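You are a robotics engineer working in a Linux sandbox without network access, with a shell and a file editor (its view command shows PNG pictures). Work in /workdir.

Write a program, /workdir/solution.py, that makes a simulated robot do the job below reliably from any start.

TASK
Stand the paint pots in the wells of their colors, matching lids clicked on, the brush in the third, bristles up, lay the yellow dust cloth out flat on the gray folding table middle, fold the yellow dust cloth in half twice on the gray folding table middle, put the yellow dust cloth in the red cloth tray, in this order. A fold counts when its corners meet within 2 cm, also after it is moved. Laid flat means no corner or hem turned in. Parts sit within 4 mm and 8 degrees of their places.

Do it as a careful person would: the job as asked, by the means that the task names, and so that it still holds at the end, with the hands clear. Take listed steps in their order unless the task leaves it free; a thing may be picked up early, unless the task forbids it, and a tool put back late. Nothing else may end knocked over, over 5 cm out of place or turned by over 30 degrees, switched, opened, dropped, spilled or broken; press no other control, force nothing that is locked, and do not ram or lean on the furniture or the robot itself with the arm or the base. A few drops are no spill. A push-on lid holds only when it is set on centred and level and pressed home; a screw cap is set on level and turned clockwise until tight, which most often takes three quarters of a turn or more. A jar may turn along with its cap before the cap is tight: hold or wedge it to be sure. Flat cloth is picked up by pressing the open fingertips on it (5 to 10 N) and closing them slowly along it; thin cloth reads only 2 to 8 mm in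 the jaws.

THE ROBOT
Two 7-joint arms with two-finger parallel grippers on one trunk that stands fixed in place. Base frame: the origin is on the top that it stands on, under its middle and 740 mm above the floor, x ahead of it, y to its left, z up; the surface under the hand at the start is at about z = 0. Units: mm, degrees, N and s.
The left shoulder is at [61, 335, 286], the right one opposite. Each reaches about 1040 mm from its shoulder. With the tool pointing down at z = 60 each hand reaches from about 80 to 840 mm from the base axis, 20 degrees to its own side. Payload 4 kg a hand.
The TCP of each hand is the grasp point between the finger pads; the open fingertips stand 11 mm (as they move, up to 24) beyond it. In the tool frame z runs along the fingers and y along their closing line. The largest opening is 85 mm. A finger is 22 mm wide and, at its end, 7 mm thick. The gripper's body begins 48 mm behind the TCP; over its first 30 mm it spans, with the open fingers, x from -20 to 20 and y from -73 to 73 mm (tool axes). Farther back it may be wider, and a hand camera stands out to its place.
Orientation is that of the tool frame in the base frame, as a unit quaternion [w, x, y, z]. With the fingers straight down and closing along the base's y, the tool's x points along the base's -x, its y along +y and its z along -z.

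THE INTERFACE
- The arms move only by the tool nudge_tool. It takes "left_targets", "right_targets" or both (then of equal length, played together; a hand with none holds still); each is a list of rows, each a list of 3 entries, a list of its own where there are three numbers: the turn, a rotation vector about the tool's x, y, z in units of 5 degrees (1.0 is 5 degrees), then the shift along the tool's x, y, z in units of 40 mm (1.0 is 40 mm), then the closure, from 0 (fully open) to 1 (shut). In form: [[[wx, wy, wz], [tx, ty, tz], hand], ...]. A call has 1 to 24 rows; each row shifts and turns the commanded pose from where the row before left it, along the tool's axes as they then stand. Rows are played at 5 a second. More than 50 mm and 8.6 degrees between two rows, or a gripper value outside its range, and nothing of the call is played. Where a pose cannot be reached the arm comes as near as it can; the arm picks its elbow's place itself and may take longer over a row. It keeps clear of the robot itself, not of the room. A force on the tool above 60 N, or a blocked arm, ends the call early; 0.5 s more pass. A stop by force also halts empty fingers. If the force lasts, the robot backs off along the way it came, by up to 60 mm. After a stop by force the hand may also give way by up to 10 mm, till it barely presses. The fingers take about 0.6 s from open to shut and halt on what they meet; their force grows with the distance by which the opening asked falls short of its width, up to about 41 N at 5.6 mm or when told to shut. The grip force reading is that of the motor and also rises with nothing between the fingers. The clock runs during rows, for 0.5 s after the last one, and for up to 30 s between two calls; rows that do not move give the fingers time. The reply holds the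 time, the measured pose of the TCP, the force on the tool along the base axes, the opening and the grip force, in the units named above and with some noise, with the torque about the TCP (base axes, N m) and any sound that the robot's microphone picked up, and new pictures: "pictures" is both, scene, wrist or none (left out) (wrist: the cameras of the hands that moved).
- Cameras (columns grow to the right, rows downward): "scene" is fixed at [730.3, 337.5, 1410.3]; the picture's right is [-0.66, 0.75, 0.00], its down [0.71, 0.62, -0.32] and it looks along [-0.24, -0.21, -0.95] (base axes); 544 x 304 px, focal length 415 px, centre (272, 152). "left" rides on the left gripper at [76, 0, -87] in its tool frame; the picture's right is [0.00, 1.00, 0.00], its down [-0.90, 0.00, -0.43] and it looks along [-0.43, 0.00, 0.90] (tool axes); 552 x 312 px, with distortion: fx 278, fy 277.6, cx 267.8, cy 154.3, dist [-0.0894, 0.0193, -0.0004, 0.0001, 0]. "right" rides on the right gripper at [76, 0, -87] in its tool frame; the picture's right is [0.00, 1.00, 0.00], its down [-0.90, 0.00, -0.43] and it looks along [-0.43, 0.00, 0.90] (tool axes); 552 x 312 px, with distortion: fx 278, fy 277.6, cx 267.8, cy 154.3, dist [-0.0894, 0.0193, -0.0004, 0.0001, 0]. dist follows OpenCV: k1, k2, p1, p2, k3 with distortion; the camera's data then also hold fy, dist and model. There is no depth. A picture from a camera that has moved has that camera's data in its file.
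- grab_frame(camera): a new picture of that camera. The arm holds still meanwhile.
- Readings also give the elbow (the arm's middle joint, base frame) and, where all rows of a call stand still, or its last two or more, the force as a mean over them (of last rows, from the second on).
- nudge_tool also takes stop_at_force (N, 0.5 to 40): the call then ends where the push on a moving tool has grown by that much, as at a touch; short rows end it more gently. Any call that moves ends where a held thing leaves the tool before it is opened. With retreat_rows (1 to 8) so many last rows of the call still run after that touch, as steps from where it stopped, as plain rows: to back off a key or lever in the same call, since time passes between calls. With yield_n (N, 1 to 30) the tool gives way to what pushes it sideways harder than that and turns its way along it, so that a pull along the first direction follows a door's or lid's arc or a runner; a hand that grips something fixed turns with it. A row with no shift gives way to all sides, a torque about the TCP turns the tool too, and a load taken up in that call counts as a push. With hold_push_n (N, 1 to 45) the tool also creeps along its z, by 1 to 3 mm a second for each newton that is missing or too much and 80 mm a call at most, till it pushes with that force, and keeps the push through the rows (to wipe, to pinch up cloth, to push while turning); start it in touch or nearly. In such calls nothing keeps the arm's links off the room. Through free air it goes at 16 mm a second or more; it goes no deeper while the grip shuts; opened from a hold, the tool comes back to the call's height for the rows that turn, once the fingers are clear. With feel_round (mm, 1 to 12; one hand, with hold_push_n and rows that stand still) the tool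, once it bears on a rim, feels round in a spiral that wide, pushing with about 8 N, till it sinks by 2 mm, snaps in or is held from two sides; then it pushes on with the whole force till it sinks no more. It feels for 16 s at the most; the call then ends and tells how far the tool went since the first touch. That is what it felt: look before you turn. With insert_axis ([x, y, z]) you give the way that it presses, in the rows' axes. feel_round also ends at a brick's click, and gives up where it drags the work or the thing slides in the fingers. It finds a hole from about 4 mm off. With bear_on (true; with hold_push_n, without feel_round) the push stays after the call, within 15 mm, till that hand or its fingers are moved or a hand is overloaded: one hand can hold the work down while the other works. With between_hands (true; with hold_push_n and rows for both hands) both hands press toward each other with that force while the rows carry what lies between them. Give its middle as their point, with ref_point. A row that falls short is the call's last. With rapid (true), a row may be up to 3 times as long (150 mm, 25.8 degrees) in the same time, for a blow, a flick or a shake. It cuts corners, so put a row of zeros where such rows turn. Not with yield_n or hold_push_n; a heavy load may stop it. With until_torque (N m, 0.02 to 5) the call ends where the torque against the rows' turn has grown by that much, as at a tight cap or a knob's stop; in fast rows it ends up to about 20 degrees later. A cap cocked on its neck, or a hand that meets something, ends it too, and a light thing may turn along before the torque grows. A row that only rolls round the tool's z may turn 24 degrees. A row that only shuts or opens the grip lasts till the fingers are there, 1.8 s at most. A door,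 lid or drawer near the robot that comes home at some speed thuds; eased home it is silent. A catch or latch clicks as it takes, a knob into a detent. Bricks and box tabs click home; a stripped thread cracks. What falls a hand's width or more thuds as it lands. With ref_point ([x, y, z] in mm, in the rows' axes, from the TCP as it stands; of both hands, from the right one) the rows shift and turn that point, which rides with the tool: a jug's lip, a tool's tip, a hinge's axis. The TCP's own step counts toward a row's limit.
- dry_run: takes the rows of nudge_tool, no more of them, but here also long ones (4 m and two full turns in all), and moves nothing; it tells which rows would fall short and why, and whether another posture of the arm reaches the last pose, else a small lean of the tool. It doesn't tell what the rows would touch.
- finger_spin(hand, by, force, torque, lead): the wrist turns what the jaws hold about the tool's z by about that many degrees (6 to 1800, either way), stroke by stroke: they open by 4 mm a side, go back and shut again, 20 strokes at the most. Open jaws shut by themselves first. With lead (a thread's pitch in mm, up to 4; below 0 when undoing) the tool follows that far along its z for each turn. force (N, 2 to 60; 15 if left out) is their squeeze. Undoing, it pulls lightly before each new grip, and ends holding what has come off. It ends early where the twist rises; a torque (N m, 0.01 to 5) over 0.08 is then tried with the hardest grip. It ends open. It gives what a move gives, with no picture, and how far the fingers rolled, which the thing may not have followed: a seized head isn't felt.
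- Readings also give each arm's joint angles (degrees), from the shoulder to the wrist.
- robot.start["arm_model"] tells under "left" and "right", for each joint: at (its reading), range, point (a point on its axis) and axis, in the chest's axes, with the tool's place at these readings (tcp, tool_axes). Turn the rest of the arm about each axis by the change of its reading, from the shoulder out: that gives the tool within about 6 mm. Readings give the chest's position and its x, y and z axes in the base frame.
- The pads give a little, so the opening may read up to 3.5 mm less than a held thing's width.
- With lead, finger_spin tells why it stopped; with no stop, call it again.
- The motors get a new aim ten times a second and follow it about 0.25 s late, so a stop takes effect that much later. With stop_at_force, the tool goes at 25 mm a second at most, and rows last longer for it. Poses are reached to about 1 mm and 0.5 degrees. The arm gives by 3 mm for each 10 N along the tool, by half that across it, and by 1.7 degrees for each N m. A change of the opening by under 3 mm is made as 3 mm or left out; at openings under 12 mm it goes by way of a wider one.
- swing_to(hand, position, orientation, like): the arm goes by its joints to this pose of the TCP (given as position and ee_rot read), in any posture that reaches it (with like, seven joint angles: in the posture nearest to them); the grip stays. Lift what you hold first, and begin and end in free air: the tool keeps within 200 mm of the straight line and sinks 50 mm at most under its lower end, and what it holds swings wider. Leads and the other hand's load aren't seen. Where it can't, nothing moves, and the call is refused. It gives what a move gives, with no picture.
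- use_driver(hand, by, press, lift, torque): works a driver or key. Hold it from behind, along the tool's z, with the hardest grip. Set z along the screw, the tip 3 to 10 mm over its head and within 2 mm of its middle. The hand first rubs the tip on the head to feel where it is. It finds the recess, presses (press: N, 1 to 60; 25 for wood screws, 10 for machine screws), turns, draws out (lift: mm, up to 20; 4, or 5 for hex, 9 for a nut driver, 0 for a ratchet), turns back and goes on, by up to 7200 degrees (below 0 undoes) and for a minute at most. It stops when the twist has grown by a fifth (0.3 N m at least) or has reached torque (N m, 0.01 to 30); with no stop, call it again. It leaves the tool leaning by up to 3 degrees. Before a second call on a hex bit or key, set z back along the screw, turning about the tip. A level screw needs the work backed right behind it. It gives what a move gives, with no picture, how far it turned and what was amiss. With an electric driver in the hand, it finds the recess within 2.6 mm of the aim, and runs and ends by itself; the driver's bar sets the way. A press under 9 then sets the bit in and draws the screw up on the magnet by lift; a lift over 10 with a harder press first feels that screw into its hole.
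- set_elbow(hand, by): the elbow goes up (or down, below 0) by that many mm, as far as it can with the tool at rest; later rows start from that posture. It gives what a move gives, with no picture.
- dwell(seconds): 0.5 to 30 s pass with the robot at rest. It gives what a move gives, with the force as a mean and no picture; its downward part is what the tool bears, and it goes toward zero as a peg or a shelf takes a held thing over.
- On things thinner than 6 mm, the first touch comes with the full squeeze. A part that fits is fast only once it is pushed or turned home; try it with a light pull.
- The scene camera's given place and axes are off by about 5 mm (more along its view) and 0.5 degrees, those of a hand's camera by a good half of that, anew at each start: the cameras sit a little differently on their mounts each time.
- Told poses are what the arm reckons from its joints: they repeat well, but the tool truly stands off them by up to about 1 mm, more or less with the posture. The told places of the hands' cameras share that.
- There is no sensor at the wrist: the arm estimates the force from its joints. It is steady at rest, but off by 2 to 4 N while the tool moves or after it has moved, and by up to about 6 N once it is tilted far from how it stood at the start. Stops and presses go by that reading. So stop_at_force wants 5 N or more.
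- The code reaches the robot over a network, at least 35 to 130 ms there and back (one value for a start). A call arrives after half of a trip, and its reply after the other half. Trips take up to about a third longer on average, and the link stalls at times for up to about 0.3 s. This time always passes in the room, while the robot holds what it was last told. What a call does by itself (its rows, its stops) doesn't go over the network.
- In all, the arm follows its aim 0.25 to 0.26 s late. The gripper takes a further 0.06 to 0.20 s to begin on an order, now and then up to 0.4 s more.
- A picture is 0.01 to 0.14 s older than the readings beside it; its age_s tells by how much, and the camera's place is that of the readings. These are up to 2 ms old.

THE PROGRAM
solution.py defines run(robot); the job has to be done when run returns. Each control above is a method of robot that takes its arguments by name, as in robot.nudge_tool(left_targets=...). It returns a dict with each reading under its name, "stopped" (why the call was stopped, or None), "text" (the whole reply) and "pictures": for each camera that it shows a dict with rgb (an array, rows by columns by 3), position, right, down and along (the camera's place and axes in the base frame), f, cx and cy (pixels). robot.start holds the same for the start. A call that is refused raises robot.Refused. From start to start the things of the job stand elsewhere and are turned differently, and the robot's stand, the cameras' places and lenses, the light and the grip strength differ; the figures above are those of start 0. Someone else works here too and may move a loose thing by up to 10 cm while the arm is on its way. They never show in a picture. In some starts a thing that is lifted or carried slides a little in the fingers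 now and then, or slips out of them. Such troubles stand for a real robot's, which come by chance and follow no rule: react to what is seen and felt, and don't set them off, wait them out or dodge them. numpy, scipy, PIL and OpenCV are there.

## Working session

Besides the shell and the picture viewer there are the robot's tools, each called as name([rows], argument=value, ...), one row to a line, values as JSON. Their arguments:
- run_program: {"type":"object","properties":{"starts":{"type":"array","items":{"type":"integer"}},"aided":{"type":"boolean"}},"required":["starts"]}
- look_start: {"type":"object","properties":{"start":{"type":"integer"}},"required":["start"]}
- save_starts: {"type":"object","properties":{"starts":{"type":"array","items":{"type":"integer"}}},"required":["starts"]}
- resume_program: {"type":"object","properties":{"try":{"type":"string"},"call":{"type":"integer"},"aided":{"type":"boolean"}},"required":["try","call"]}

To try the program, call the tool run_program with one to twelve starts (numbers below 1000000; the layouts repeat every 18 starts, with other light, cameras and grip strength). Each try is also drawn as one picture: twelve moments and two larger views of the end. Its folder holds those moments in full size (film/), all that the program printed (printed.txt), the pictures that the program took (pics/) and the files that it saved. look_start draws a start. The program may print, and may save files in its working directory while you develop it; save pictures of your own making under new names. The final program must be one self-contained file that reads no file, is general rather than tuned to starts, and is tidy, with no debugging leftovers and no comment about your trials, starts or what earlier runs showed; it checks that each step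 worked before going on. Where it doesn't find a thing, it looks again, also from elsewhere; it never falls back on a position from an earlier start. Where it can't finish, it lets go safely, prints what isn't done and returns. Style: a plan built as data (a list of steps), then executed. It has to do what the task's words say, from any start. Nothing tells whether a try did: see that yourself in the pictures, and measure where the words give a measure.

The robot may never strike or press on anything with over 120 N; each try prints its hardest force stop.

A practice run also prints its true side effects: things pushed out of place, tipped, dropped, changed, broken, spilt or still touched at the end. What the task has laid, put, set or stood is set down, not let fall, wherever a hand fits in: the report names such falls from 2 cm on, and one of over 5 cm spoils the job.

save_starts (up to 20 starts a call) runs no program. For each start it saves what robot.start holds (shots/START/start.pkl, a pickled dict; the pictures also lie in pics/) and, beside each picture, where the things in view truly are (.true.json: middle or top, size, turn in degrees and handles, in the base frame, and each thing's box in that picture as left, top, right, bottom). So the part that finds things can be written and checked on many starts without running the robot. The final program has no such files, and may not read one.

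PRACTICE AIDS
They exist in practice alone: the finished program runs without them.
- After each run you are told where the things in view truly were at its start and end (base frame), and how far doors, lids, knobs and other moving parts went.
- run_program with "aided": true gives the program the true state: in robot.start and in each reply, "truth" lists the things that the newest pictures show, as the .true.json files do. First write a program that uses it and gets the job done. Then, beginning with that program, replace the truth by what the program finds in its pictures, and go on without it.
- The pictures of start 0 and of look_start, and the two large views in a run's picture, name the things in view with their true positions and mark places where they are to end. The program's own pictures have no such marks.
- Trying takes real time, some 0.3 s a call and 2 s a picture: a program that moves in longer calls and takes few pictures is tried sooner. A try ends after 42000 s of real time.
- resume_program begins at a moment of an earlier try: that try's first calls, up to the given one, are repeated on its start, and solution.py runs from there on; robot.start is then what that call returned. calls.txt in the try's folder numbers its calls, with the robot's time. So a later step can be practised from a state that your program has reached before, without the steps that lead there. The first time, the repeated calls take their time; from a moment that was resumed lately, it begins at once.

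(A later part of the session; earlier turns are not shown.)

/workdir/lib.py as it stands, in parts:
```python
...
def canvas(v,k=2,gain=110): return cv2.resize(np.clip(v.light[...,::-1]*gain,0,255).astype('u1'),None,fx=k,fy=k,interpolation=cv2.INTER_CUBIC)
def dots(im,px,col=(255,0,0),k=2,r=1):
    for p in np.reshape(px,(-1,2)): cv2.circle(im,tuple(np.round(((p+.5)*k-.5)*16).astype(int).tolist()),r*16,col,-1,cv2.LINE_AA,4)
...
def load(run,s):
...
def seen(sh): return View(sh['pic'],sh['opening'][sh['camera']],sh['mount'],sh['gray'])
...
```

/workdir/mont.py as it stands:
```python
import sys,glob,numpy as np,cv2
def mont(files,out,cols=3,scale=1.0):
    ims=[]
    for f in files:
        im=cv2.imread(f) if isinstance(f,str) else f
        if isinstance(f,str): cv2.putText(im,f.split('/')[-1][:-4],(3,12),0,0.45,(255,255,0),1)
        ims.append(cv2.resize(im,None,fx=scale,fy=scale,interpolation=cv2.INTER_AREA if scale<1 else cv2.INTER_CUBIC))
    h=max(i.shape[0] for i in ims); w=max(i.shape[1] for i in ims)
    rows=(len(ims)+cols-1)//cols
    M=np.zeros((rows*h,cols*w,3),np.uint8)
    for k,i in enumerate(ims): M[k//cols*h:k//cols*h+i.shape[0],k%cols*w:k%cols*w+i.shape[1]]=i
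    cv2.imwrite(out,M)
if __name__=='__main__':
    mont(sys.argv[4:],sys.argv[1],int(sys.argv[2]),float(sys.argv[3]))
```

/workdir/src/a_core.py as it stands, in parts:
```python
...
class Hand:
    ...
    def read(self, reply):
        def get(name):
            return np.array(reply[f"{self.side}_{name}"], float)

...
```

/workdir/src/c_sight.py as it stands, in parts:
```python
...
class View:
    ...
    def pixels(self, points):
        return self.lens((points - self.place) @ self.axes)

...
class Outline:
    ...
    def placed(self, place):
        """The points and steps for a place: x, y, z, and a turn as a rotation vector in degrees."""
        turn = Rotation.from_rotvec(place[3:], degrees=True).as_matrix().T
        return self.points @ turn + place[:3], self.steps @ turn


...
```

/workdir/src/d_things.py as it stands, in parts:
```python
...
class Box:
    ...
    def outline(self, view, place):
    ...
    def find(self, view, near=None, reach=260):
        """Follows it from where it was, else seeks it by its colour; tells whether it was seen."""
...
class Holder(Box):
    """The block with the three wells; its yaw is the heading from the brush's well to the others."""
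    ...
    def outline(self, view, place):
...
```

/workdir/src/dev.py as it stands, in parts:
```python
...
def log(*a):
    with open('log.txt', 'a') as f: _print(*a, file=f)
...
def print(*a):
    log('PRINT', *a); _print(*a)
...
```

run_program(starts=[0,1,2,3,4,5,6,7,8,9,13,14], aided=true)

```text
start 0: the program ran to its end; ended at 191 s after 144 calls; force stops 0; side effects: none; picture: runs/014_start0/film.png
truly, at the start (base frame, mm): cream paint pot middle [584.0, 293.0, 25.0], turned 178.0 degrees; green paint pot middle [469.0, 229.0, 25.0], turned 10.0 degrees; stubby touch-up brush middle [456.0, 111.0, 46.0], turned -176.0 degrees; cream pot lid middle [551.0, 454.0, 7.0], turned -146.0 degrees; green pot lid middle [432.0, 329.0, 7.0], turned -97.0 degrees; yellow dust cloth middle [228.0, 26.0, 18.0], its own corners [[260.0, 78.0, 1.0], [122.0, 89.0, 7.0], [182.0, -81.0, 1.0], [369.0, -51.0, 1.0]], 33% lying open; gray folding table middle top [200.0, 100.0, 0.0], turned 180.0 degrees; red cloth tray inside top [512.0, -107.0, 4.0], turned -164.0 degrees; red cloth tray middle [512.0, -107.0, 15.0], turned -164.0 degrees; pot holder middle [600.0, 134.0, 11.0], turned 180.0 degrees
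truly, at the end (base frame, mm): cream paint pot middle [662.0, 125.0, 30.0], turned -175.0 degrees; green paint pot middle [596.0, 125.0, 30.0], turned 6.0 degrees; stubby touch-up brush middle [537.0, 125.0, 51.0], turned -176.0 degrees; cream pot lid middle [662.0, 125.0, 54.0], turned -144.0 degrees; green pot lid middle [596.0, 125.0, 54.0], turned -103.0 degrees; yellow dust cloth middle [228.0, 26.0, 18.0], its own corners [[260.0, 78.0, 1.0], [122.0, 89.0, 7.0], [182.0, -81.0, 1.0], [369.0, -51.0, 1.0]], 33% lying open; gray folding table middle top [200.0, 100.0, 0.0], turned 180.0 degrees; red cloth tray inside top [512.0, -107.0, 4.0], turned -164.0 degrees; red cloth tray middle [512.0, -107.0, 15.0], turned -164.0 degrees; shop rag middle [473.0, -552.0, 143.0], its own corners [[370.0, -485.0, 143.0], [376.0, -623.0, 143.0], [573.0, -615.0, 143.0], [567.0, -478.0, 145.0]], 100% lying open; pot holder middle [601.0, 134.0, 11.0], turned -180.0 degrees; glue gun trigger middle [267.0, -644.0, 162.0], slid to -0.0 (shut 0.0, open 12.0); hot glue gun middle [284.0, -674.0, 162.0], turned 90.0 degrees
truly, parts that move: glue gun trigger slides from 0 (shut) to 12 (open) mm: -0 at the start, -0 to -0 on the way, -0 at the end
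cream pot: the cream pot slipped from the fingers

start 1: the program ran to its end; ended at 165 s after 126 calls; force stops 0; side effects: none; picture: runs/014_start1/film.png
truly, at the start (base frame, mm): cream paint pot middle [561.0, 241.0, 25.0], turned -164.0 degrees; green paint pot middle [575.0, 332.0, 25.0], turned 8.0 degrees; stubby touch-up brush middle [436.0, 114.0, 46.0], turned 163.0 degrees; cream pot lid middle [421.0, 229.0, 7.0], turned 91.0 degrees; green pot lid middle [471.0, 317.0, 7.0], turned 130.0 degrees; yellow dust cloth middle [276.0, 95.0, 21.0], its own corners [[304.0, 162.0, 1.0], [173.0, 184.0, 11.0], [199.0, -11.0, 3.0], [414.0, 54.0, 1.0]], 32% lying open; gray folding table middle top [200.0, 100.0, 0.0], turned -180.0 degrees; red cloth tray inside top [490.0, -77.0, 4.0], turned 152.0 degrees; red cloth tray middle [490.0, -77.0, 15.0], turned 152.0 degrees; pot holder middle [600.0, 134.0, 11.0], turned -180.0 degrees
truly, at the end (base frame, mm): cream paint pot middle [663.0, 127.0, 30.0], turned -168.0 degrees; green paint pot middle [596.0, 126.0, 30.0], turned 0.0 degrees; stubby touch-up brush middle [536.0, 125.0, 51.0], turned 163.0 degrees; cream pot lid middle [663.0, 127.0, 54.0], turned 93.0 degrees; green pot lid middle [596.0, 126.0, 54.0], turned 135.0 degrees; yellow dust cloth middle [276.0, 95.0, 21.0], its own corners [[304.0, 162.0, 1.0], [173.0, 184.0, 11.0], [199.0, -11.0, 3.0], [414.0, 54.0, 1.0]], 32% lying open; gray folding table middle top [200.0, 100.0, 0.0], turned -180.0 degrees; red cloth tray inside top [490.0, -77.0, 4.0], turned 152.0 degrees; red cloth tray middle [490.0, -77.0, 15.0], turned 152.0 degrees; pot holder middle [600.0, 134.0, 11.0], turned 180.0 degrees;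 shop rag middle [474.0, -552.0, 143.0], its own corners [[371.0, -485.0, 143.0], [377.0, -623.0, 143.0], [573.0, -615.0, 143.0], [567.0, -478.0, 145.0]], 100% lying open; hot glue gun middle [284.0, -674.0, 162.0], turned 90.0 degrees

start 2: the program ran to its end; ended at 165 s after 129 calls; force stops 0; side effects: none; picture: runs/014_start2/film.png
truly, at the start (base frame, mm): cream paint pot middle [397.0, 222.0, 25.0], turned -90.0 degrees; green paint pot middle [470.0, 255.0, 25.0], turned -31.0 degrees; stubby touch-up brush middle [395.0, 141.0, 46.0], turned -159.0 degrees; cream pot lid middle [440.0, 340.0, 7.0], turned 50.0 degrees; green pot lid middle [337.0, 314.0, 7.0], turned 76.0 degrees; yellow dust cloth middle [203.0, 98.0, 17.0], its own corners [[250.0, 155.0, 1.0], [116.0, 188.0, 1.0], [115.0, 32.0, 1.0], [340.0, 14.0, 15.0]], 36% lying open; gray folding table middle top [150.0, 100.0, 0.0], turned -180.0 degrees; red cloth tray inside top [497.0, -89.0, 4.0], turned -153.0 degrees; red cloth tray middle [497.0, -89.0, 15.0], turned -153.0 degrees; pot holder middle [550.0, 134.0, 11.0], turned -180.0 degrees
truly, at the end (base frame, mm): cream paint pot middle [612.0, 127.0, 30.0], turned -66.0 degrees; green paint pot middle [546.0, 125.0, 30.0], turned -34.0 degrees; stubby touch-up brush middle [487.0, 126.0, 51.0], turned -158.0 degrees; cream pot lid middle [612.0, 127.0, 54.0], turned 50.0 degrees; green pot lid middle [546.0, 125.0, 54.0], turned 80.0 degrees; yellow dust cloth middle [203.0, 98.0, 17.0], its own corners [[250.0, 155.0, 1.0], [116.0, 188.0, 1.0], [115.0, 32.0, 1.0], [340.0, 14.0, 15.0]], 36% lying open; gray folding table middle top [150.0, 100.0, 0.0], turned -180.0 degrees; red cloth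 tray inside top [497.0, -89.0, 4.0], turned -153.0 degrees; red cloth tray middle [497.0, -89.0, 15.0], turned -153.0 degrees; shop rag middle [424.0, -552.0, 143.0], its own corners [[321.0, -485.0, 143.0], [327.0, -623.0, 143.0], [523.0, -615.0, 143.0], [517.0, -478.0, 145.0]], 100% lying open; pot holder middle [551.0, 134.0, 11.0], turned -180.0 degrees; glue gun trigger middle [217.0, -644.0, 162.0], slid to -0.0 (shut 0.0, open 12.0); hot glue gun middle [234.0, -674.0, 162.0], turned 90.0 degrees
truly, parts that move: glue gun trigger slides from 0 (shut) to 12 (open) mm: -0 at the start, -0 to -0 on the way, -0 at the end; glue gun switch turns from -25 (shut) to 25 (open) degrees: -25 at the start, -25 to -25 on the way, -25 at the end

start 3: the program ran to its end; ended at 160 s after 122 calls; force stops 0; side effects: none; picture: runs/014_start3/film.png
truly, at the start (base frame, mm): cream paint pot middle [507.0, 161.0, 25.0], turned -177.0 degrees; green paint pot middle [485.0, 370.0, 25.0], turned 168.0 degrees; stubby touch-up brush middle [471.0, 43.0, 46.0], turned 165.0 degrees; cream pot lid middle [535.0, 293.0, 7.0], turned 157.0 degrees; green pot lid middle [651.0, 368.0, 7.0], turned 125.0 degrees; yellow dust cloth middle [299.0, -15.0, 22.0], its own corners [[340.0, 35.0, 1.0], [207.0, 53.0, 1.0], [223.0, -98.0, 2.0], [419.0, -72.0, 36.0]], 32% lying open; gray folding table middle top [250.0, 50.0, 0.0], turned 180.0 degrees; red cloth tray inside top [528.0, -96.0, 4.0], turned 177.0 degrees; red cloth tray middle [528.0, -96.0, 15.0], turned 177.0 degrees; pot holder middle [650.0, 84.0, 11.0], turned 180.0 degrees
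truly, at the end (base frame, mm): cream paint pot middle [710.0, 75.0, 30.0], turned 174.0 degrees; green paint pot middle [646.0, 76.0, 30.0], turned 164.0 degrees; stubby touch-up brush middle [586.0, 76.0, 51.0], turned 170.0 degrees; cream pot lid middle [710.0, 75.0, 54.0], turned 162.0 degrees; green pot lid middle [646.0, 76.0, 54.0], turned 122.0 degrees; yellow dust cloth middle [299.0, -15.0, 22.0], its own corners [[340.0, 35.0, 1.0], [207.0, 53.0, 1.0], [223.0, -98.0, 2.0], [419.0, -72.0, 36.0]], 32% lying open; gray folding table middle top [250.0, 50.0, 0.0], turned 180.0 degrees; red cloth tray inside top [528.0, -96.0, 4.0], turned 177.0 degrees; red cloth tray middle [528.0, -96.0, 15.0], turned 177.0 degrees; pot holder middle [650.0, 84.0, 11.0], turned 180.0 degrees; shop rag middle [523.0, -602.0, 143.0], its own corners [[420.0, -535.0, 143.0], [426.0, -673.0, 143.0], [623.0, -665.0, 143.0], [617.0, -528.0, 145.0]], 100% lying open

start 4: the program ran to its end; ended at 672 s after 553 calls; force stops 0; side effects: none; picture: runs/014_start4/film.png
truly, at the start (base frame, mm): cream paint pot middle [623.0, 383.0, 25.0], turned 22.0 degrees; green paint pot middle [291.0, 362.0, 25.0], turned -105.0 degrees; stubby touch-up brush middle [427.0, 136.0, 46.0], turned 159.0 degrees; cream pot lid middle [462.0, 297.0, 7.0], turned -90.0 degrees; green pot lid middle [458.0, 447.0, 7.0], turned 153.0 degrees; yellow dust cloth middle [247.0, 175.0, 22.0], its own corners [[306.0, 220.0, 1.0], [190.0, 243.0, 1.0], [138.0, 98.0, 2.0], [353.0, 108.0, 1.0]], 31% lying open; gray folding table middle top [200.0, 150.0, 0.0], turned 180.0 degrees; red cloth tray inside top [605.0, 20.0, 4.0], turned 180.0 degrees; red cloth tray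 middle [605.0, 20.0, 15.0], turned 180.0 degrees; pot holder middle [600.0, 184.0, 11.0], turned 180.0 degrees
truly, at the end (base frame, mm): green paint pot middle [573.0, 175.0, 30.0], turned -120.0 degrees; stubby touch-up brush middle [555.0, 401.0, 11.0], turned 118.0 degrees; cream pot lid middle [407.0, 284.0, 49.0], turned -41.0 degrees; green pot lid middle [400.0, 402.0, 7.0], turned 145.0 degrees; yellow dust cloth middle [247.0, 175.0, 22.0], its own corners [[306.0, 220.0, 1.0], [190.0, 243.0, 1.0], [138.0, 98.0, 2.0], [353.0, 108.0, 1.0]], 31% lying open; gray folding table middle top [200.0, 150.0, 0.0], turned 180.0 degrees; red cloth tray inside top [605.0, 20.0, 4.0], turned 180.0 degrees; red cloth tray middle [605.0, 20.0, 15.0], turned 180.0 degrees; pot holder middle [579.0, 184.0, 11.0], turned 179.0 degrees; shop rag middle [473.0, -502.0, 143.0], its own corners [[370.0, -435.0, 143.0], [376.0, -573.0, 143.0], [573.0, -565.0, 143.0], [567.0, -428.0, 145.0]], 100% lying open; glue gun trigger middle [267.0, -594.0, 162.0], slid to -0.0 (shut 0.0, open 12.0); hot glue gun middle [284.0, -624.0, 162.0], turned 90.0 degrees
truly, parts that move: glue gun trigger slides from 0 (shut) to 12 (open) mm: -0 at the start, -0 to -0 on the way, -0 at the end
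cream pot: the cream pot slipped from the fingers
green pot: the green pot slipped from the fingers
cream lid: the cream lid slipped from the fingers
cream lid: the cream lid does not go into its place
cream lid: the cream lid is not where it was
cream lid: the cream lid is not where it was
cream lid: the cream lid is not where it was
cream lid all tries failed
green lid: the green lid does not go into its place
green lid: the green lid does not go into its place
green lid: the green lid does not go into its place
green lid: the green lid does not go into its place
green lid: the green lid does not go into its place
green lid all tries failed
brush: the brush does not go into its place
brush: the brush does not go into its place
brush: the brush does not go into its place
brush: the brush is not where it was
brush: the brush is not where it was
brush all tries failed

start 5: the program ran to its end; ended at 156 s after 120 calls; force stops 0; side effects: none; picture: runs/014_start5/film.png
truly, at the start (base frame, mm): cream paint pot middle [645.0, 364.0, 25.0], turned 3.0 degrees; green paint pot middle [636.0, 174.0, 25.0], turned -71.0 degrees; stubby touch-up brush middle [504.0, 130.0, 46.0], turned -176.0 degrees; cream pot lid middle [628.0, 258.0, 7.0], turned -178.0 degrees; green pot lid middle [415.0, 322.0, 7.0], turned 129.0 degrees; yellow dust cloth middle [239.0, -48.0, 25.0], its own corners [[271.0, 24.0, 1.0], [135.0, -8.0, 1.0], [191.0, -119.0, 2.0], [361.0, -88.0, 1.0]], 26% lying open; gray folding table middle top [250.0, 50.0, 0.0], turned 180.0 degrees; red cloth tray inside top [621.0, -118.0, 4.0], turned -156.0 degrees; red cloth tray middle [621.0, -118.0, 15.0], turned -156.0 degrees; pot holder middle [650.0, 84.0, 11.0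], turned 180.0 degrees
truly, at the end (base frame, mm): cream paint pot middle [711.0, 74.0, 30.0], turned 0.0 degrees; green paint pot middle [647.0, 74.0, 30.0], turned -115.0 degrees; stubby touch-up brush middle [587.0, 75.0, 51.0], turned 180.0 degrees; cream pot lid middle [711.0, 74.0, 54.0], turned 175.0 degrees; green pot lid middle [647.0, 74.0, 54.0], turned 131.0 degrees; yellow dust cloth middle [239.0, -48.0, 25.0], its own corners [[271.0, 24.0, 1.0], [135.0, -8.0, 1.0], [191.0, -119.0, 2.0], [361.0, -88.0, 1.0]], 26% lying open; gray folding table middle top [250.0, 50.0, 0.0], turned 180.0 degrees; red cloth tray inside top [621.0, -118.0, 4.0], turned -156.0 degrees; red cloth tray middle [621.0, -118.0, 15.0], turned -156.0 degrees; pot holder middle [651.0, 83.0, 11.0], turned 180.0 degrees; shop rag middle [523.0, -602.0, 143.0], its own corners [[420.0, -535.0, 143.0], [426.0, -673.0, 143.0], [623.0, -665.0, 143.0], [617.0, -528.0, 145.0]], 100% lying open; glue gun trigger middle [317.0, -694.0, 162.0], slid to -0.0 (shut 0.0, open 12.0)
truly, parts that move: glue gun trigger slides from 0 (shut) to 12 (open) mm: -0 at the start, -0 to -0 on the way, -0 at the end

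start 6: the program ran to its end; ended at 171 s after 126 calls; force stops 0; side effects: none; picture: runs/014_start6/film.png
truly, at the start (base frame, mm): cream paint pot middle [600.0, 293.0, 25.0], turned -132.0 degrees; green paint pot middle [470.0, 296.0, 25.0], turned -156.0 degrees; stubby touch-up brush middle [472.0, 199.0, 46.0], turned 178.0 degrees; cream pot lid middle [378.0, 454.0, 7.0], turned -75.0 degrees; green pot lid middle [579.0, 429.0, 7.0], turned 68.0 degrees; yellow dust cloth middle [236.0, 91.0, 21.0], its own corners [[252.0, 144.0, 1.0], [121.0, 141.0, 23.0], [195.0, -2.0, 9.0], [375.0, 55.0, 3.0]], 28% lying open; red cloth tray inside top [567.0, -36.0, 4.0], turned 168.0 degrees; red cloth tray middle [567.0, -36.0, 15.0], turned 168.0 degrees; pot holder middle [600.0, 184.0, 11.0], turned 180.0 degrees
truly, at the end (base frame, mm): cream paint pot middle [661.0, 177.0, 30.0], turned -145.0 degrees; green paint pot middle [595.0, 176.0, 30.0], turned -150.0 degrees; stubby touch-up brush middle [536.0, 175.0, 51.0], turned -179.0 degrees; cream pot lid middle [661.0, 177.0, 54.0], turned -80.0 degrees; green pot lid middle [595.0, 176.0, 54.0], turned 76.0 degrees; yellow dust cloth middle [236.0, 91.0, 21.0], its own corners [[252.0, 144.0, 1.0], [121.0, 141.0, 23.0], [195.0, -2.0, 9.0], [375.0, 55.0, 3.0]], 28% lying open; red cloth tray inside top [567.0, -36.0, 4.0], turned 168.0 degrees; red cloth tray middle [567.0, -36.0, 15.0], turned 168.0 degrees; shop rag middle [473.0, -502.0, 143.0], its own corners [[370.0, -435.0, 143.0], [376.0, -573.0, 143.0], [573.0, -565.0, 143.0], [567.0, -428.0, 145.0]], 100% lying open; pot holder middle [601.0, 184.0, 11.0], turned -180.0 degrees; glue gun trigger middle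 [267.0, -594.0, 162.0], slid to -0.0 (shut 0.0, open 12.0); hot glue gun middle [284.0, -624.0, 162.0], turned 90.0 degrees; tape measure middle [-20.0, -530.0, 173.0], turned -60.0 degrees
truly, parts that move: glue gun trigger slides from 0 (shut) to 12 (open) mm: -0 at the start, -0 to -0 on the way, -0 at the end

start 7: the program ran to its end; ended at 163 s after 126 calls; force stops 0; side effects: none; picture: runs/014_start7/film.png
truly, at the start (base frame, mm): cream paint pot middle [652.0, 415.0, 25.0], turned 2.0 degrees; green paint pot middle [452.0, 270.0, 25.0], turned -179.0 degrees; stubby touch-up brush middle [436.0, 136.0, 46.0], turned 163.0 degrees; cream pot lid middle [413.0, 355.0, 7.0], turned 25.0 degrees; green pot lid middle [469.0, 432.0, 7.0], turned -2.0 degrees; yellow dust cloth middle [262.0, 143.0, 20.0], its own corners [[302.0, 202.0, 1.0], [159.0, 209.0, 1.0], [229.0, 52.0, 12.0], [378.0, 88.0, 1.0]], 29% lying open; gray folding table middle top [200.0, 150.0, 0.0], turned 180.0 degrees; red cloth tray inside top [565.0, -28.0, 4.0], turned -157.0 degrees; red cloth tray middle [565.0, -28.0, 15.0], turned -157.0 degrees; pot holder middle [600.0, 184.0, 11.0], turned 180.0 degrees
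truly, at the end (base frame, mm): cream paint pot middle [661.0, 175.0, 30.0], turned -6.0 degrees; green paint pot middle [596.0, 177.0, 30.0], turned 177.0 degrees; stubby touch-up brush middle [535.0, 176.0, 51.0], turned 161.0 degrees; cream pot lid middle [661.0, 175.0, 54.0], turned 20.0 degrees; green pot lid middle [596.0, 177.0, 54.0], turned 0.0 degrees; yellow dust cloth middle [262.0, 143.0, 20.0], its own corners [[302.0, 202.0, 1.0], [159.0, 209.0, 1.0], [229.0, 52.0, 12.0], [378.0, 88.0, 1.0]], 29% lying open; gray folding table middle top [200.0, 150.0, 0.0], turned 180.0 degrees; red cloth tray inside top [565.0, -28.0, 4.0], turned -157.0 degrees; red cloth tray middle [565.0, -28.0, 15.0], turned -157.0 degrees; shop rag middle [473.0, -502.0, 143.0], its own corners [[370.0, -435.0, 143.0], [376.0, -573.0, 143.0], [573.0, -565.0, 143.0], [567.0, -428.0, 145.0]], 100% lying open; pot holder middle [600.0, 184.0, 11.0], turned 180.0 degrees; glue gun trigger middle [267.0, -594.0, 162.0], slid to -0.0 (shut 0.0, open 12.0); hot glue gun middle [284.0, -624.0, 162.0], turned 90.0 degrees; glue gun switch middle [220.0, -624.0, 193.0], turned to -25.0 degrees (shut -25.0, open 25.0); tape measure middle [-20.0, -530.0, 173.0], turned -60.0 degrees
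truly, parts that move: glue gun trigger slides from 0 (shut) to 12 (open) mm: -0 at the start, -0 to -0 on the way, -0 at the end; glue gun switch turns from -25 (shut) to 25 (open) degrees: -25 at the start, -25 to -25 on the way, -25 at the end

start 8: the program ran to its end; ended at 178 s after 137 calls; force stops 0; side effects: none; picture: runs/014_start8/film.png
truly, at the start (base frame, mm): cream paint pot middle [602.0, 406.0, 25.0], turned 44.0 degrees; green paint pot middle [686.0, 264.0, 25.0], turned -42.0 degrees; stubby touch-up brush middle [436.0, 147.0, 46.0], turned -157.0 degrees; cream pot lid middle [448.0, 277.0, 7.0], turned 145.0 degrees; green pot lid middle [472.0, 361.0, 7.0], turned 161.0 degrees; yellow dust cloth middle [192.0, 86.0, 21.0], its own corners [[229.0, 115.0, 1.0], [79.0, 139.0, 3.0], [118.0, 7.0, 2.0], [324.0, 45.0, 1.0]], 28% lying open; red cloth tray inside top [541.0, -72.0, 4.0], turned -170.0 degrees; red cloth tray middle [541.0, -72.0, 15.0], turned -170.0 degrees; pot holder middle [600.0, 134.0, 11.0], turned -180.0 degrees
truly, at the end (base frame, mm): cream paint pot middle [662.0, 125.0, 30.0], turned 47.0 degrees; green paint pot middle [595.0, 127.0, 30.0], turned -34.0 degrees; stubby touch-up brush middle [536.0, 125.0, 51.0], turned -161.0 degrees; cream pot lid middle [662.0, 125.0, 54.0], turned 139.0 degrees; green pot lid middle [595.0, 127.0, 54.0], turned 157.0 degrees; yellow dust cloth middle [192.0, 86.0, 21.0], its own corners [[229.0, 115.0, 1.0], [79.0, 139.0, 3.0], [118.0, 7.0, 2.0], [324.0, 45.0, 1.0]], 28% lying open; red cloth tray inside top [541.0, -72.0, 4.0], turned -170.0 degrees; red cloth tray middle [541.0, -72.0, 15.0], turned -170.0 degrees; pot holder middle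 [600.0, 134.0, 11.0], turned 180.0 degrees; shop rag middle [474.0, -552.0, 143.0], its own corners [[371.0, -485.0, 143.0], [377.0, -623.0, 143.0], [573.0, -615.0, 143.0], [567.0, -478.0, 145.0]], 100% lying open; hot glue gun middle [284.0, -674.0, 162.0], turned 90.0 degrees
cream pot: the cream pot slipped from the fingers

start 9: the program ran to its end; ended at 160 s after 121 calls; force stops 0; side effects: none; picture: runs/014_start9/film.png
truly, at the start (base frame, mm): cream paint pot middle [346.0, 300.0, 25.0], turned 18.0 degrees; green paint pot middle [488.0, 218.0, 25.0], turned -117.0 degrees; stubby touch-up brush middle [405.0, 117.0, 46.0], turned -158.0 degrees; cream pot lid middle [540.0, 323.0, 7.0], turned -16.0 degrees; green pot lid middle [618.0, 198.0, 7.0], turned -72.0 degrees; yellow dust cloth middle [197.0, 23.0, 20.0], its own corners [[252.0, 67.0, 1.0], [127.0, 72.0, 1.0], [93.0, -15.0, 1.0], [295.0, -97.0, 1.0]], 32% lying open; gray folding table middle top [150.0, 50.0, 0.0], turned 180.0 degrees; red cloth tray inside top [550.0, -118.0, 4.0], turned 177.0 degrees; pot holder middle [550.0, 84.0, 11.0], turned 180.0 degrees; red cloth tray middle [550.0, -118.0, 15.0], turned 177.0 degrees
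truly, at the end (base frame, mm): cream paint pot middle [611.0, 77.0, 30.0], turned 11.0 degrees; green paint pot middle [546.0, 75.0, 30.0], turned -116.0 degrees; stubby touch-up brush middle [485.0, 76.0, 51.0], turned -155.0 degrees; cream pot lid middle [611.0, 77.0, 54.0], turned -14.0 degrees; green pot lid middle [546.0, 75.0, 54.0], turned -73.0 degrees; yellow dust cloth middle [197.0, 23.0, 20.0], its own corners [[252.0, 67.0, 1.0], [127.0, 72.0, 1.0], [93.0, -15.0, 1.0], [295.0, -97.0, 1.0]], 32% lying open; gray folding table middle top [150.0, 50.0, 0.0], turned 180.0 degrees; red cloth tray inside top [550.0, -118.0, 4.0], turned 177.0 degrees; red cloth tray middle [550.0, -118.0, 15.0], turned 177.0 degrees; pot holder middle [551.0, 84.0, 11.0], turned -180.0 degrees; shop rag middle [423.0, -602.0, 143.0], its own corners [[320.0, -535.0, 143.0], [326.0, -673.0, 143.0], [523.0, -665.0, 143.0], [517.0, -528.0, 145.0]], 100% lying open; glue gun trigger middle [217.0, -694.0, 162.0], slid to -0.0 (shut 0.0, open 12.0)
truly, parts that move: glue gun trigger slides from 0 (shut) to 12 (open) mm: -0 at the start, -0 to -0 on the way, -0 at the end

start 13: the program ran to its end; ended at 170 s after 134 calls; force stops 0; side effects: none; picture: runs/014_start13/film.png
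truly, at the start (base frame, mm): cream paint pot middle [728.0, 247.0, 25.0], turned 1.0 degrees; green paint pot middle [496.0, 302.0, 25.0], turned 179.0 degrees; stubby touch-up brush middle [500.0, 68.0, 46.0], turned -161.0 degrees; cream pot lid middle [622.0, 193.0, 7.0], turned 5.0 degrees; green pot lid middle [481.0, 141.0, 7.0], turned 95.0 degrees; yellow dust cloth middle [178.0, 42.0, 18.0], its own corners [[233.0, 102.0, 1.0], [106.0, 147.0, 1.0], [87.0, -17.0, 2.0], [304.0, -47.0, 1.0]], 35% lying open; gray folding table middle top [250.0, 50.0, 0.0], turned -180.0 degrees; red cloth tray inside top [561.0, -166.0, 4.0], turned 172.0 degrees; red cloth tray middle [561.0, -166.0, 15.0], turned 172.0 degrees; pot holder middle [650.0, 84.0, 11.0], turned -180.0 degrees
truly, at the end (base frame, mm): cream paint pot middle [710.0, 75.0, 30.0], turned 6.0 degrees; green paint pot middle [646.0, 75.0, 30.0], turned -175.0 degrees; stubby touch-up brush middle [585.0, 75.0, 51.0], turned -159.0 degrees; cream pot lid middle [710.0, 75.0, 54.0], turned 4.0 degrees; green pot lid middle [646.0, 75.0, 54.0], turned 121.0 degrees; yellow dust cloth middle [178.0, 42.0, 18.0], its own corners [[233.0, 102.0, 1.0], [106.0, 147.0, 1.0], [87.0, -17.0, 2.0], [304.0, -47.0, 1.0]], 35% lying open; gray folding table middle top [250.0, 50.0, 0.0], turned -180.0 degrees; red cloth tray inside top [561.0, -166.0, 4.0], turned 172.0 degrees; red cloth tray middle [561.0, -166.0, 15.0], turned 172.0 degrees; pot holder middle [650.0, 84.0, 11.0], turned -180.0 degrees; shop rag middle [524.0, -602.0, 143.0], its own corners [[421.0, -535.0, 143.0], [427.0, -673.0, 143.0], [623.0, -665.0, 143.0], [617.0, -528.0, 145.0]], 100% lying open; glue gun trigger middle [317.0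, -694.0, 162.0], slid to -0.0 (shut 0.0, open 12.0)
truly, parts that move: glue gun trigger slides from 0 (shut) to 12 (open) mm: -0 at the start, -0 to -0 on the way, -0 at the end
cream pot: the cream pot is not where it was

start 14: the program ran to its end; ended at 170 s after 130 calls; force stops 0; side effects: none; picture: runs/014_start14/film.png
truly, at the start (base frame, mm): cream paint pot middle [520.0, 325.0, 25.0], turned 148.0 degrees; green paint pot middle [612.0, 319.0, 25.0], turned 138.0 degrees; stubby touch-up brush middle [430.0, 185.0, 46.0], turned -152.0 degrees; cream pot lid middle [524.0, 227.0, 7.0], turned -108.0 degrees; green pot lid middle [449.0, 115.0, 7.0], turned -173.0 degrees; yellow dust cloth middle [222.0, 102.0, 22.0], its own corners [[286.0, 146.0, 1.0], [184.0, 219.0, 14.0], [129.0, 52.0, 12.0], [291.0, -36.0, 1.0]], 29% lying open; red cloth tray inside top [529.0, -94.0, 4.0], turned 144.0 degrees; red cloth tray middle [529.0, -94.0, 15.0], turned 144.0 degrees; pot holder middle [600.0, 134.0, 11.0], turned -180.0 degrees
truly, at the end (base frame, mm): cream paint pot middle [662.0, 125.0, 30.0], turned 149.0 degrees; green paint pot middle [595.0, 125.0, 30.0], turned 140.0 degrees; stubby touch-up brush middle [535.0, 126.0, 51.0], turned -145.0 degrees; cream pot lid middle [662.0, 125.0, 54.0], turned -65.0 degrees; green pot lid middle [595.0, 125.0, 54.0], turned -145.0 degrees; yellow dust cloth middle [222.0, 102.0, 22.0], its own corners [[286.0, 146.0, 1.0], [184.0, 219.0, 14.0], [129.0, 52.0, 12.0], [291.0, -36.0, 1.0]], 29% lying open; red cloth tray inside top [529.0, -94.0, 4.0], turned 144.0 degrees; red cloth tray middle [529.0, -94.0, 15.0], turned 144.0 degrees; pot holder middle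 [601.0, 134.0, 11.0], turned -180.0 degrees; shop rag middle [474.0, -552.0, 143.0], its own corners [[371.0, -485.0, 143.0], [377.0, -623.0, 143.0], [573.0, -615.0, 143.0], [567.0, -478.0, 145.0]], 100% lying open; hot glue gun middle [284.0, -674.0, 162.0], turned 90.0 degrees
```

```bash
cd /workdir; grep -h "RES survey" runs/014_start*/log.txt | cut -c1-130; grep -v "^     [lr] " runs/014_start4/log.txt | sed 's/CLOTH.*//' | cut -c1-170 | awk '/RES survey/{f=1} f' | head -105
```

```text
RES survey 34.8 mid err [0. 0.] holder [-0.4 -0.2] 0.055649430981162595 mount [0.04, -0.03, 0.01, -2.01, -2.4, -1.11] tray [-3.8 -
RES survey 34.4 mid err [0. 0.] holder [-0.3  0.4] -0.01557164791586274 mount [-0.05, 0.19, 0.02, 0.67, -0.68, 3.06] tray [0.2 1.6
RES survey 39.9 mid err [0. 0.] holder [ 0.2 -0.2] 0.11313969604051977 mount [0.03, -0.01, 0.02, 0.28, -0.05, 3.16] tray [ 0.5 -1.
RES survey 37.6 mid err [0. 0.] holder [-0.3  0.2] -0.08444222610495444 mount [-0.09, 0.01, -0.0, -0.97, -1.23, -2.88] tray [-1.4 
RES survey 35.1 mid err [0. 0.] holder [-1.   0.1] -0.10268688701248152 mount [0.38, -0.09, 0.02, -2.12, -3.65, -2.12] tray [-8.1 
RES survey 39.5 mid err [0. 2.] holder [-0.5  0.1] 0.023950698937909465 mount [-0.19, 0.13, 0.02, 1.18, 0.61, 4.54] tray [3.4 0.1]
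RES survey 37.5 mid err [0. 0.] holder [ 0.4 -0.3] -0.05491205675070887 mount [0.1, 0.02, 0.02, -1.54, -3.37, -1.59] tray [-4.4 -0
RES survey 33.0 mid err [0. 0.] holder [ 0.1 -0.8] -0.12749825754144695 mount [-0.25, 0.18, 0.03, -0.23, -1.3, -0.59] tray [ 1.7 -
RES survey 41.9 mid err [0. 0.] holder [-0.4  0.2] 0.10280352939898307 mount [-0.02, 0.02, 0.0, 0.51, 0.62, -1.59] tray [0.7 0.4] 
RES survey 35.4 mid err [0. 0.] holder [-0.5 -0.3] 0.09279490037764049 mount [0.12, -0.12, 0.06, -3.78, -0.42, 5.23] tray [-2.3 -3
RES survey 32.6 mid err [0. 0.] holder [ 0.9 -0.1] 0.04816640546678741 mount [-0.44, -0.02, -0.01, -1.37, 1.53, -5.83] tray [ 3.1 
RES survey 35.6 mid err [0. 0.] holder [ 0.2 -0.6] 0.20165889297794592 mount [-0.13, 0.29, 0.05, -0.49, 2.7, 2.56] tray [ 4.2 -1.7
RES survey 37.5 mid err [0. 0.] holder [ 0.4 -0.3] -0.05491205675070887 mount [0.1, 0.02, 0.02, -1.54, -3.37, -1.59] tray [-4.4 -0.6] {'cream pot': array([1., 1.]), 'gree
[40.8] travel<pick<fit_in rows 5 real 5  
SHOT 7 still_there<pick<fit_in 
[41.8] pick<fit_in<run rows 2 real 2  
SHOT 8 still_there<pick<fit_in 
[42.7] pick<fit_in<run rows 1 real 2  
[44.7] pick<fit_in<run rows 7 real 4 {'stop_at_force': 12} 
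SHOT 9 still_there<pick<fit_in 
[46.7] pick<fit_in<run rows 4 real 5  
[50.0] move<carry<insert rows 12 real 8  stopped in row 12 (left hand): the held thing left the tool; the commanded pose is now the measured one
PRINT cream pot: the cream pot slipped from the fingers
[51.2] release<fit_in<run rows 3 real 3  
[52.6] release<fit_in<run rows 4 real 3  
[54.3] travel<look<seek rows 4 real 3  
[55.0] look<seek<recover rows 1 real 1  
SHOT 10 look<seek<recover 
[56.9] travel<pick<fit_in rows 4 real 3  
SHOT 11 still_there<pick<fit_in 
[58.0] pick<fit_in<run rows 2 real 2  
SHOT 12 still_there<pick<fit_in 
[58.8] pick<fit_in<run rows 1 real 2  
[60.8] pick<fit_in<run rows 7 real 4 {'stop_at_force': 12} 
SHOT 13 still_there<pick<fit_in 
[63.1] pick<fit_in<run rows 4 real 5  
[64.5] move<carry<insert rows 4 real 4  
SHOT 14 sight<insert<fit_in 
[66.2] move<insert<fit_in rows 5 real 4  
[68.5] insert<fit_in<run rows 7 real 6 {'stop_at_force': 6} stopped in row 7 (left hand): the force on the tool changed by as much as was asked; the commanded pose now li
[70.1] release<fit_in<run rows 3 real 3  
[71.5] release<fit_in<run rows 4 real 2  
SHOT 15 sits<fit_in<run 
RES cream pot 71.5 [61. -9. 30.]
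[72.4] travel<pick<fit_in rows 1 real 2  
[75.8] travel<pick<fit_in rows 10 real 6  
SHOT 16 still_there<pick<fit_in 
[76.9] pick<fit_in<run rows 2 real 2  
SHOT 17 still_there<pick<fit_in 
[77.7] pick<fit_in<run rows 1 real 2  
[79.7] pick<fit_in<run rows 7 real 4 {'stop_at_force': 12} 
SHOT 18 still_there<pick<fit_in 
[82.3] pick<fit_in<run rows 4 real 6  
[83.8] move<carry<insert rows 17 real 5  stopped in row 5 (left hand): the held thing left the tool; the commanded pose is now the measured one
PRINT green pot: the green pot slipped from the fingers
[85.2] release<fit_in<run rows 3 real 3  
[86.5] release<fit_in<run rows 4 real 3  
[88.0] travel<look<seek rows 4 real 3  
[88.8] look<seek<recover rows 1 real 2  
SHOT 19 look<seek<recover 
[90.9] travel<pick<fit_in rows 6 real 5  
SHOT 20 still_there<pick<fit_in 
[92.0] pick<fit_in<run rows 2 real 2  
SHOT 21 still_there<pick<fit_in 
[92.8] pick<fit_in<run rows 1 real 2  
[94.8] pick<fit_in<run rows 7 real 4 {'stop_at_force': 12} 
SHOT 22 still_there<pick<fit_in 
[96.7] pick<fit_in<run rows 4 real 4  
[100.5] move<carry<insert rows 16 real 10  
SHOT 23 sight<insert<fit_in 
[102.2] move<insert<fit_in rows 5 real 4  
[104.5] insert<fit_in<run rows 7 real 6 {'stop_at_force': 6} stopped in row 7 (left hand): the force on the tool changed by as much as was asked; the commanded pose now l
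[106.1] release<fit_in<run rows 3 real 3  
[107.4] release<fit_in<run rows 4 real 3  
SHOT 24 sits<fit_in<run 
RES green pot 107.4 [-3. -8. 30.]
[108.4] travel<pick<fit_in rows 1 real 2  
[110.0] travel<pick<fit_in rows 5 real 3  
SHOT 25 still_there<pick<fit_in 
[111.2] pick<fit_in<run rows 3 real 2  
SHOT 26 still_there<pick<fit_in 
[112.1] pick<fit_in<run rows 1 real 2  
[113.5] pick<fit_in<run rows 4 real 3 {'stop_at_force': 12} 
SHOT 27 still_there<pick<fit_in 
[115.4] pick<fit_in<run rows 4 real 5  
[117.5] move<carry<insert rows 13 real 7  stopped in row 8 (left hand): the held thing left the tool; the commanded pose is now the measured one
PRINT cream lid: the cream lid slipped from the fingers
[118.9] release<fit_in<run rows 3 real 3  
[120.3] release<fit_in<run rows 4 real 3  
[122.4] travel<look<seek rows 4 real 4  
[124.0] look<seek<recover rows 1 real 3  
SHOT 28 look<seek<recover 
[126.0] travel<pick<fit_in rows 6 real 5  
SHOT 29 still_there<pick<fit_in 
[127.3] pick<fit_in<run rows 3 real 3  
SHOT 30 still_there<pick<fit_in 
[128.2] pick<fit_in<run rows 1 real 2  
[129.5] pick<fit_in<run rows 4 real 6 {'stop_at_force': 12} 
SHOT 31 still_there<pick<fit_in 
[131.7] pick<fit_in<run rows 4 real 5  
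[134.7] move<carry<insert rows 12 real 9  
SHOT 32 sight<insert<fit_in 
[136.6] move<insert<fit_in rows 6 real 6  
[138.2] insert<fit_in<run rows 5 real 5 {'stop_at_force': 6} stopped in row 5 (left hand): the force on the tool changed by as much as was asked; the commanded pose now l
     TEXT ['heard: snap']
[138.9] move<insert<fit_in rows 1 real 3  
[141.0] move<carry<insert rows 5 real 9  
SHOT 33 sight<insert<fit_in 
[142.7] move<insert<fit_in rows 4 real 6  
SHOT 34 sight<insert<fit_in 
[145.5] move<carry<insert rows 9 real 9  
SHOT 35 sight<insert<fit_in 
[147.2] move<insert<fit_in rows 4 real 6  
SHOT 36 sight<insert<fit_in 
[150.3] move<carry<insert rows 9 real 9  
SHOT 37 sight<insert<fit_in 
[152.1] move<insert<fit_in rows 4 real 6  
```

```bash
cd /workdir; sed 's/CLOTH.*//' runs/014_start4/log.txt | awk '/^\[131.7/{f=1} /^\[141.0/{exit} f' | cut -c1-150; python3 - <<'EOF'
from lib import *
S=load('014',4)
for i in (9,10,13,18,19,27,28,31,32,33):
    T=S[i]['truth']; print(i,S[i]['tag'][:12],S[i]['pose'].round(1),{k[:9]:v['centre'] for k,v in T.items() if k in('cream paint pot','cream pot lid','green paint pot')})
for s in (0,8):
    L=open(f'runs/014_start{s}/log.txt').read().split('\n')
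    for i,l in enumerate(L):
        if 'left the tool' in l: print(s,l[:60],L[i+1][:70])
EOF
for s in 0 1 2 3 5 6 7 8 9 13 14; do grep -A2 "insert<fit_in<run" runs/014_start$s/log.txt | grep "^     l\|snap" | awk '{printf "%s ", ($1=="l")?$4:"SNAP"}'; echo; done
```

```text
[131.7] pick<fit_in<run rows 4 real 5  
     l 538.2 287.5 24.0 -35.6 -0.1 -0.2 50.8 | err 0.6 -0.0 0.9 0.1 | F -2.9 -2.8 1.2 | q 0 45 -7 99 8 37 24
[134.7] move<carry<insert rows 12 real 9  
     l 617.7 175.6 109.5 -0.2 0.1 -0.2 50.8 | err 0.7 0.2 0.5 -0.2 | F 0.0 -2.2 -1.4 | q 16 46 2 74 -2 60 -14
SHOT 32 sight<insert<fit_in 
[136.6] move<insert<fit_in rows 6 real 6  
     l 662.0 174.8 84.0 0.2 0.1 -0.2 50.8 | err 0.0 -0.6 0.2 0.2 | F -0.5 -2.4 -0.3 | q 15 54 2 63 -2 63 -13
[138.2] insert<fit_in<run rows 5 real 5 {'stop_at_force': 6} stopped in row 5 (left hand): the force on the tool changed by as much as was asked; the 
     l 662.7 175.4 75.6 0.3 0.1 -0.2 50.8 | err 0.7 -0.0 8.8 0.3 | F -0.5 -1.3 -1.6 | q 15 54 2 63 -2 63 -13
     TEXT ['heard: snap']
[138.9] move<insert<fit_in rows 1 real 3  
     l 662.0 175.5 90.4 0.2 0.1 -0.2 50.8 | err -0.7 0.1 0.8 -0.1 | F -1.0 -0.5 -2.3 | q 15 53 2 62 -2 64 -13
9 still_there< [623.2 384.2  45.6   5.2   0.1   0.2  70.4] {'cream pai': [623.0, 383.0, 25.0], 'green pai': [291.0, 362.0, 25.0], 'cream pot': [462.0, 297.0, 7.0]}
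10 look<seek<re [589.3 181.3 218.7  -7.9  25.1  -3.4  58.4] {'cream pai': [619.0, 183.0, 47.0], 'green pai': [291.0, 362.0, 25.0], 'cream pot': [462.0, 297.0, 7.0]}
13 still_there< [619.6 182.4  67.1  -0.   -0.1  -0.   70. ] {'cream pai': [619.0, 183.0, 47.0], 'green pai': [291.0, 362.0, 25.0], 'cream pot': [462.0, 297.0, 7.0]}
18 still_there< [292.9 362.7  46.7   5.9  -7.   -0.5  70.4] {'cream pai': [661.0, 175.0, 30.0], 'green pai': [291.0, 362.0, 25.0], 'cream pot': [462.0, 297.0, 7.0]}
19 look<seek<re [304.3 342.  223.8   0.9  17.2   0.1  58. ] {'cream pai': [661.0, 175.0, 30.0], 'green pai': [299.0, 347.0, 25.0], 'cream pot': [462.0, 297.0, 7.0]}
27 still_there< [462.3 296.7  22.4  -5.3   0.1  -0.   77.2] {'cream pai': [661.0, 175.0, 30.0], 'green pai': [597.0, 176.0, 30.0], 'cream pot': [462.0, 297.0, 7.0]}
28 look<seek<re [547.8 271.7 219.3  -3.6  25.5  -1.6  65.2] {'cream pai': [661.0, 175.0, 30.0], 'green pai': [597.0, 176.0, 30.0], 'cream pot': [537.0, 288.0, 7.0]}
31 still_there< [537.7 287.6  23.3 -35.6  -0.2  -0.2  77.2] {'cream pai': [661.0, 175.0, 30.0], 'green pai': [597.0, 176.0, 30.0], 'cream pot': [537.0, 288.0, 7.0]}
32 sight<insert [617.7 175.6 109.5  -0.2   0.1  -0.2  50.8] {'cream pai': [661.0, 175.0, 30.0], 'green pai': [597.0, 176.0, 30.0], 'cream pot': [616.0, 175.0, 92.0]}
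33 sight<insert [615.8 175.7 109.7  -0.3   0.1  -0.   50.8] {'cream pai': [615.0, 175.0, 69.0], 'green pai': [573.0, 176.0, 31.0], 'cream pot': [615.0, 175.0, 93.0]}
0 [46.0] move<carry<insert rows 11 real 6  stopped in row 7 (l      l 601.8 204.3 97.7 4.6 -0.1 0.1 37.6 | err -17.0 78.5 -0.0 4.5 | 
8 [44.9] move<carry<insert rows 14 real 5  stopped in row 8 (l      l 610.5 277.6 78.8 3.9 0.1 0.3 38.8 | err -9.7 151.7 -19.3 3.9 | 
50.7 50.7 71.8 77.1 73.6 69.4 
50.3 50.9 72.0 72.7 69.0 
50.2 49.6 70.9 69.9 85.0 68.4 
49.8 49.3 72.0 70.7 68.8 
50.7 50.6 71.9 71.7 68.6 
50.4 49.6 71.8 70.6 69.1 
51.7 50.9 70.9 71.9 69.1 
50.6 53.7 71.6 72.5 69.1 
50.2 50.7 71.1 70.8 69.6 
51.4 50.4 70.3 SNAP 73.4 70.1 
49.7 50.7 71.8 77.8 72.6 69.6 
```

```bash
cd /workdir; python3 - <<'EOF'
from lib import *
S=load('014',4)
L=open('runs/014_start4/log.txt').read().split('\n')
n=0; out=[]
for l in L:
    if l.startswith('SHOT'): n=int(l.split()[1])
    if l.startswith('PRINT'): print(n,l[6:50])
h=Holder(); h.xy=np.array([600.,184]); 
ims=[]
for i in (33,47,48,62,63,64,130,131,132):
    v=seen(S[i]); ok=h.find(v); print(i,S[i]['tag'],ok,h.xy,h.yaw,S[i]['truth'].get('pot holder',{}).get('centre'))
    im=canvas(v,1); dots(im,v.pixels(h.outline(v,h.place).placed(h.place)[0]),k=1); ims.append(im)
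mont(ims,'v/a.png',3)
EOF
```

```text
9 cream pot: the cream pot slipped from the fi
18 green pot: the green pot slipped from the fi
27 cream lid: the cream lid slipped from the fi
44 cream lid: the cream lid does not go into it
47 cream lid: the cream lid is not where it was
49 cream lid: the cream lid is not where it was
51 cream lid: the cream lid is not where it was
51 cream lid all tries failed
68 green lid: the green lid does not go into it
86 green lid: the green lid does not go into it
104 green lid: the green lid does not go into it
122 green lid: the green lid does not go into it
140 green lid: the green lid does not go into it
140 green lid all tries failed
150 brush: the brush does not go into its place
161 brush: the brush does not go into its place
172 brush: the brush does not go into its place
175 brush: the brush is not where it was
177 brush: the brush is not where it was
177 brush all tries failed
33 sight<insert<fit_in False [600. 184.] 0.0 [579.0, 184.0, 11.0]
47 still_there<pick<fit_in False [600. 184.] 0.0 [579.0, 184.0, 11.0]
48 look<seek<recover True [602.17 182.85] -1.1182400815763458 [579.0, 184.0, 11.0]
62 sight<insert<fit_in True [600.84 183.34] -1.0892638810974802 [579.0, 184.0, 11.0]
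63 sight<insert<fit_in True [601.98 183.73] -1.0763050022260927 [579.0, 184.0, 11.0]
64 sight<insert<fit_in True [600.54 183.59] -1.0976165238016051 [579.0, 184.0, 11.0]
130 sight<insert<fit_in True [599.54 183.37] -1.1148130357538264 [579.0, 184.0, 11.0]
131 sight<insert<fit_in True [600.07 183.53] -1.058024913224159 [579.0, 184.0, 11.0]
132 sight<insert<fit_in True [599.6 183.6] -1.1186345339717434 [579.0, 184.0, 11.0]
```

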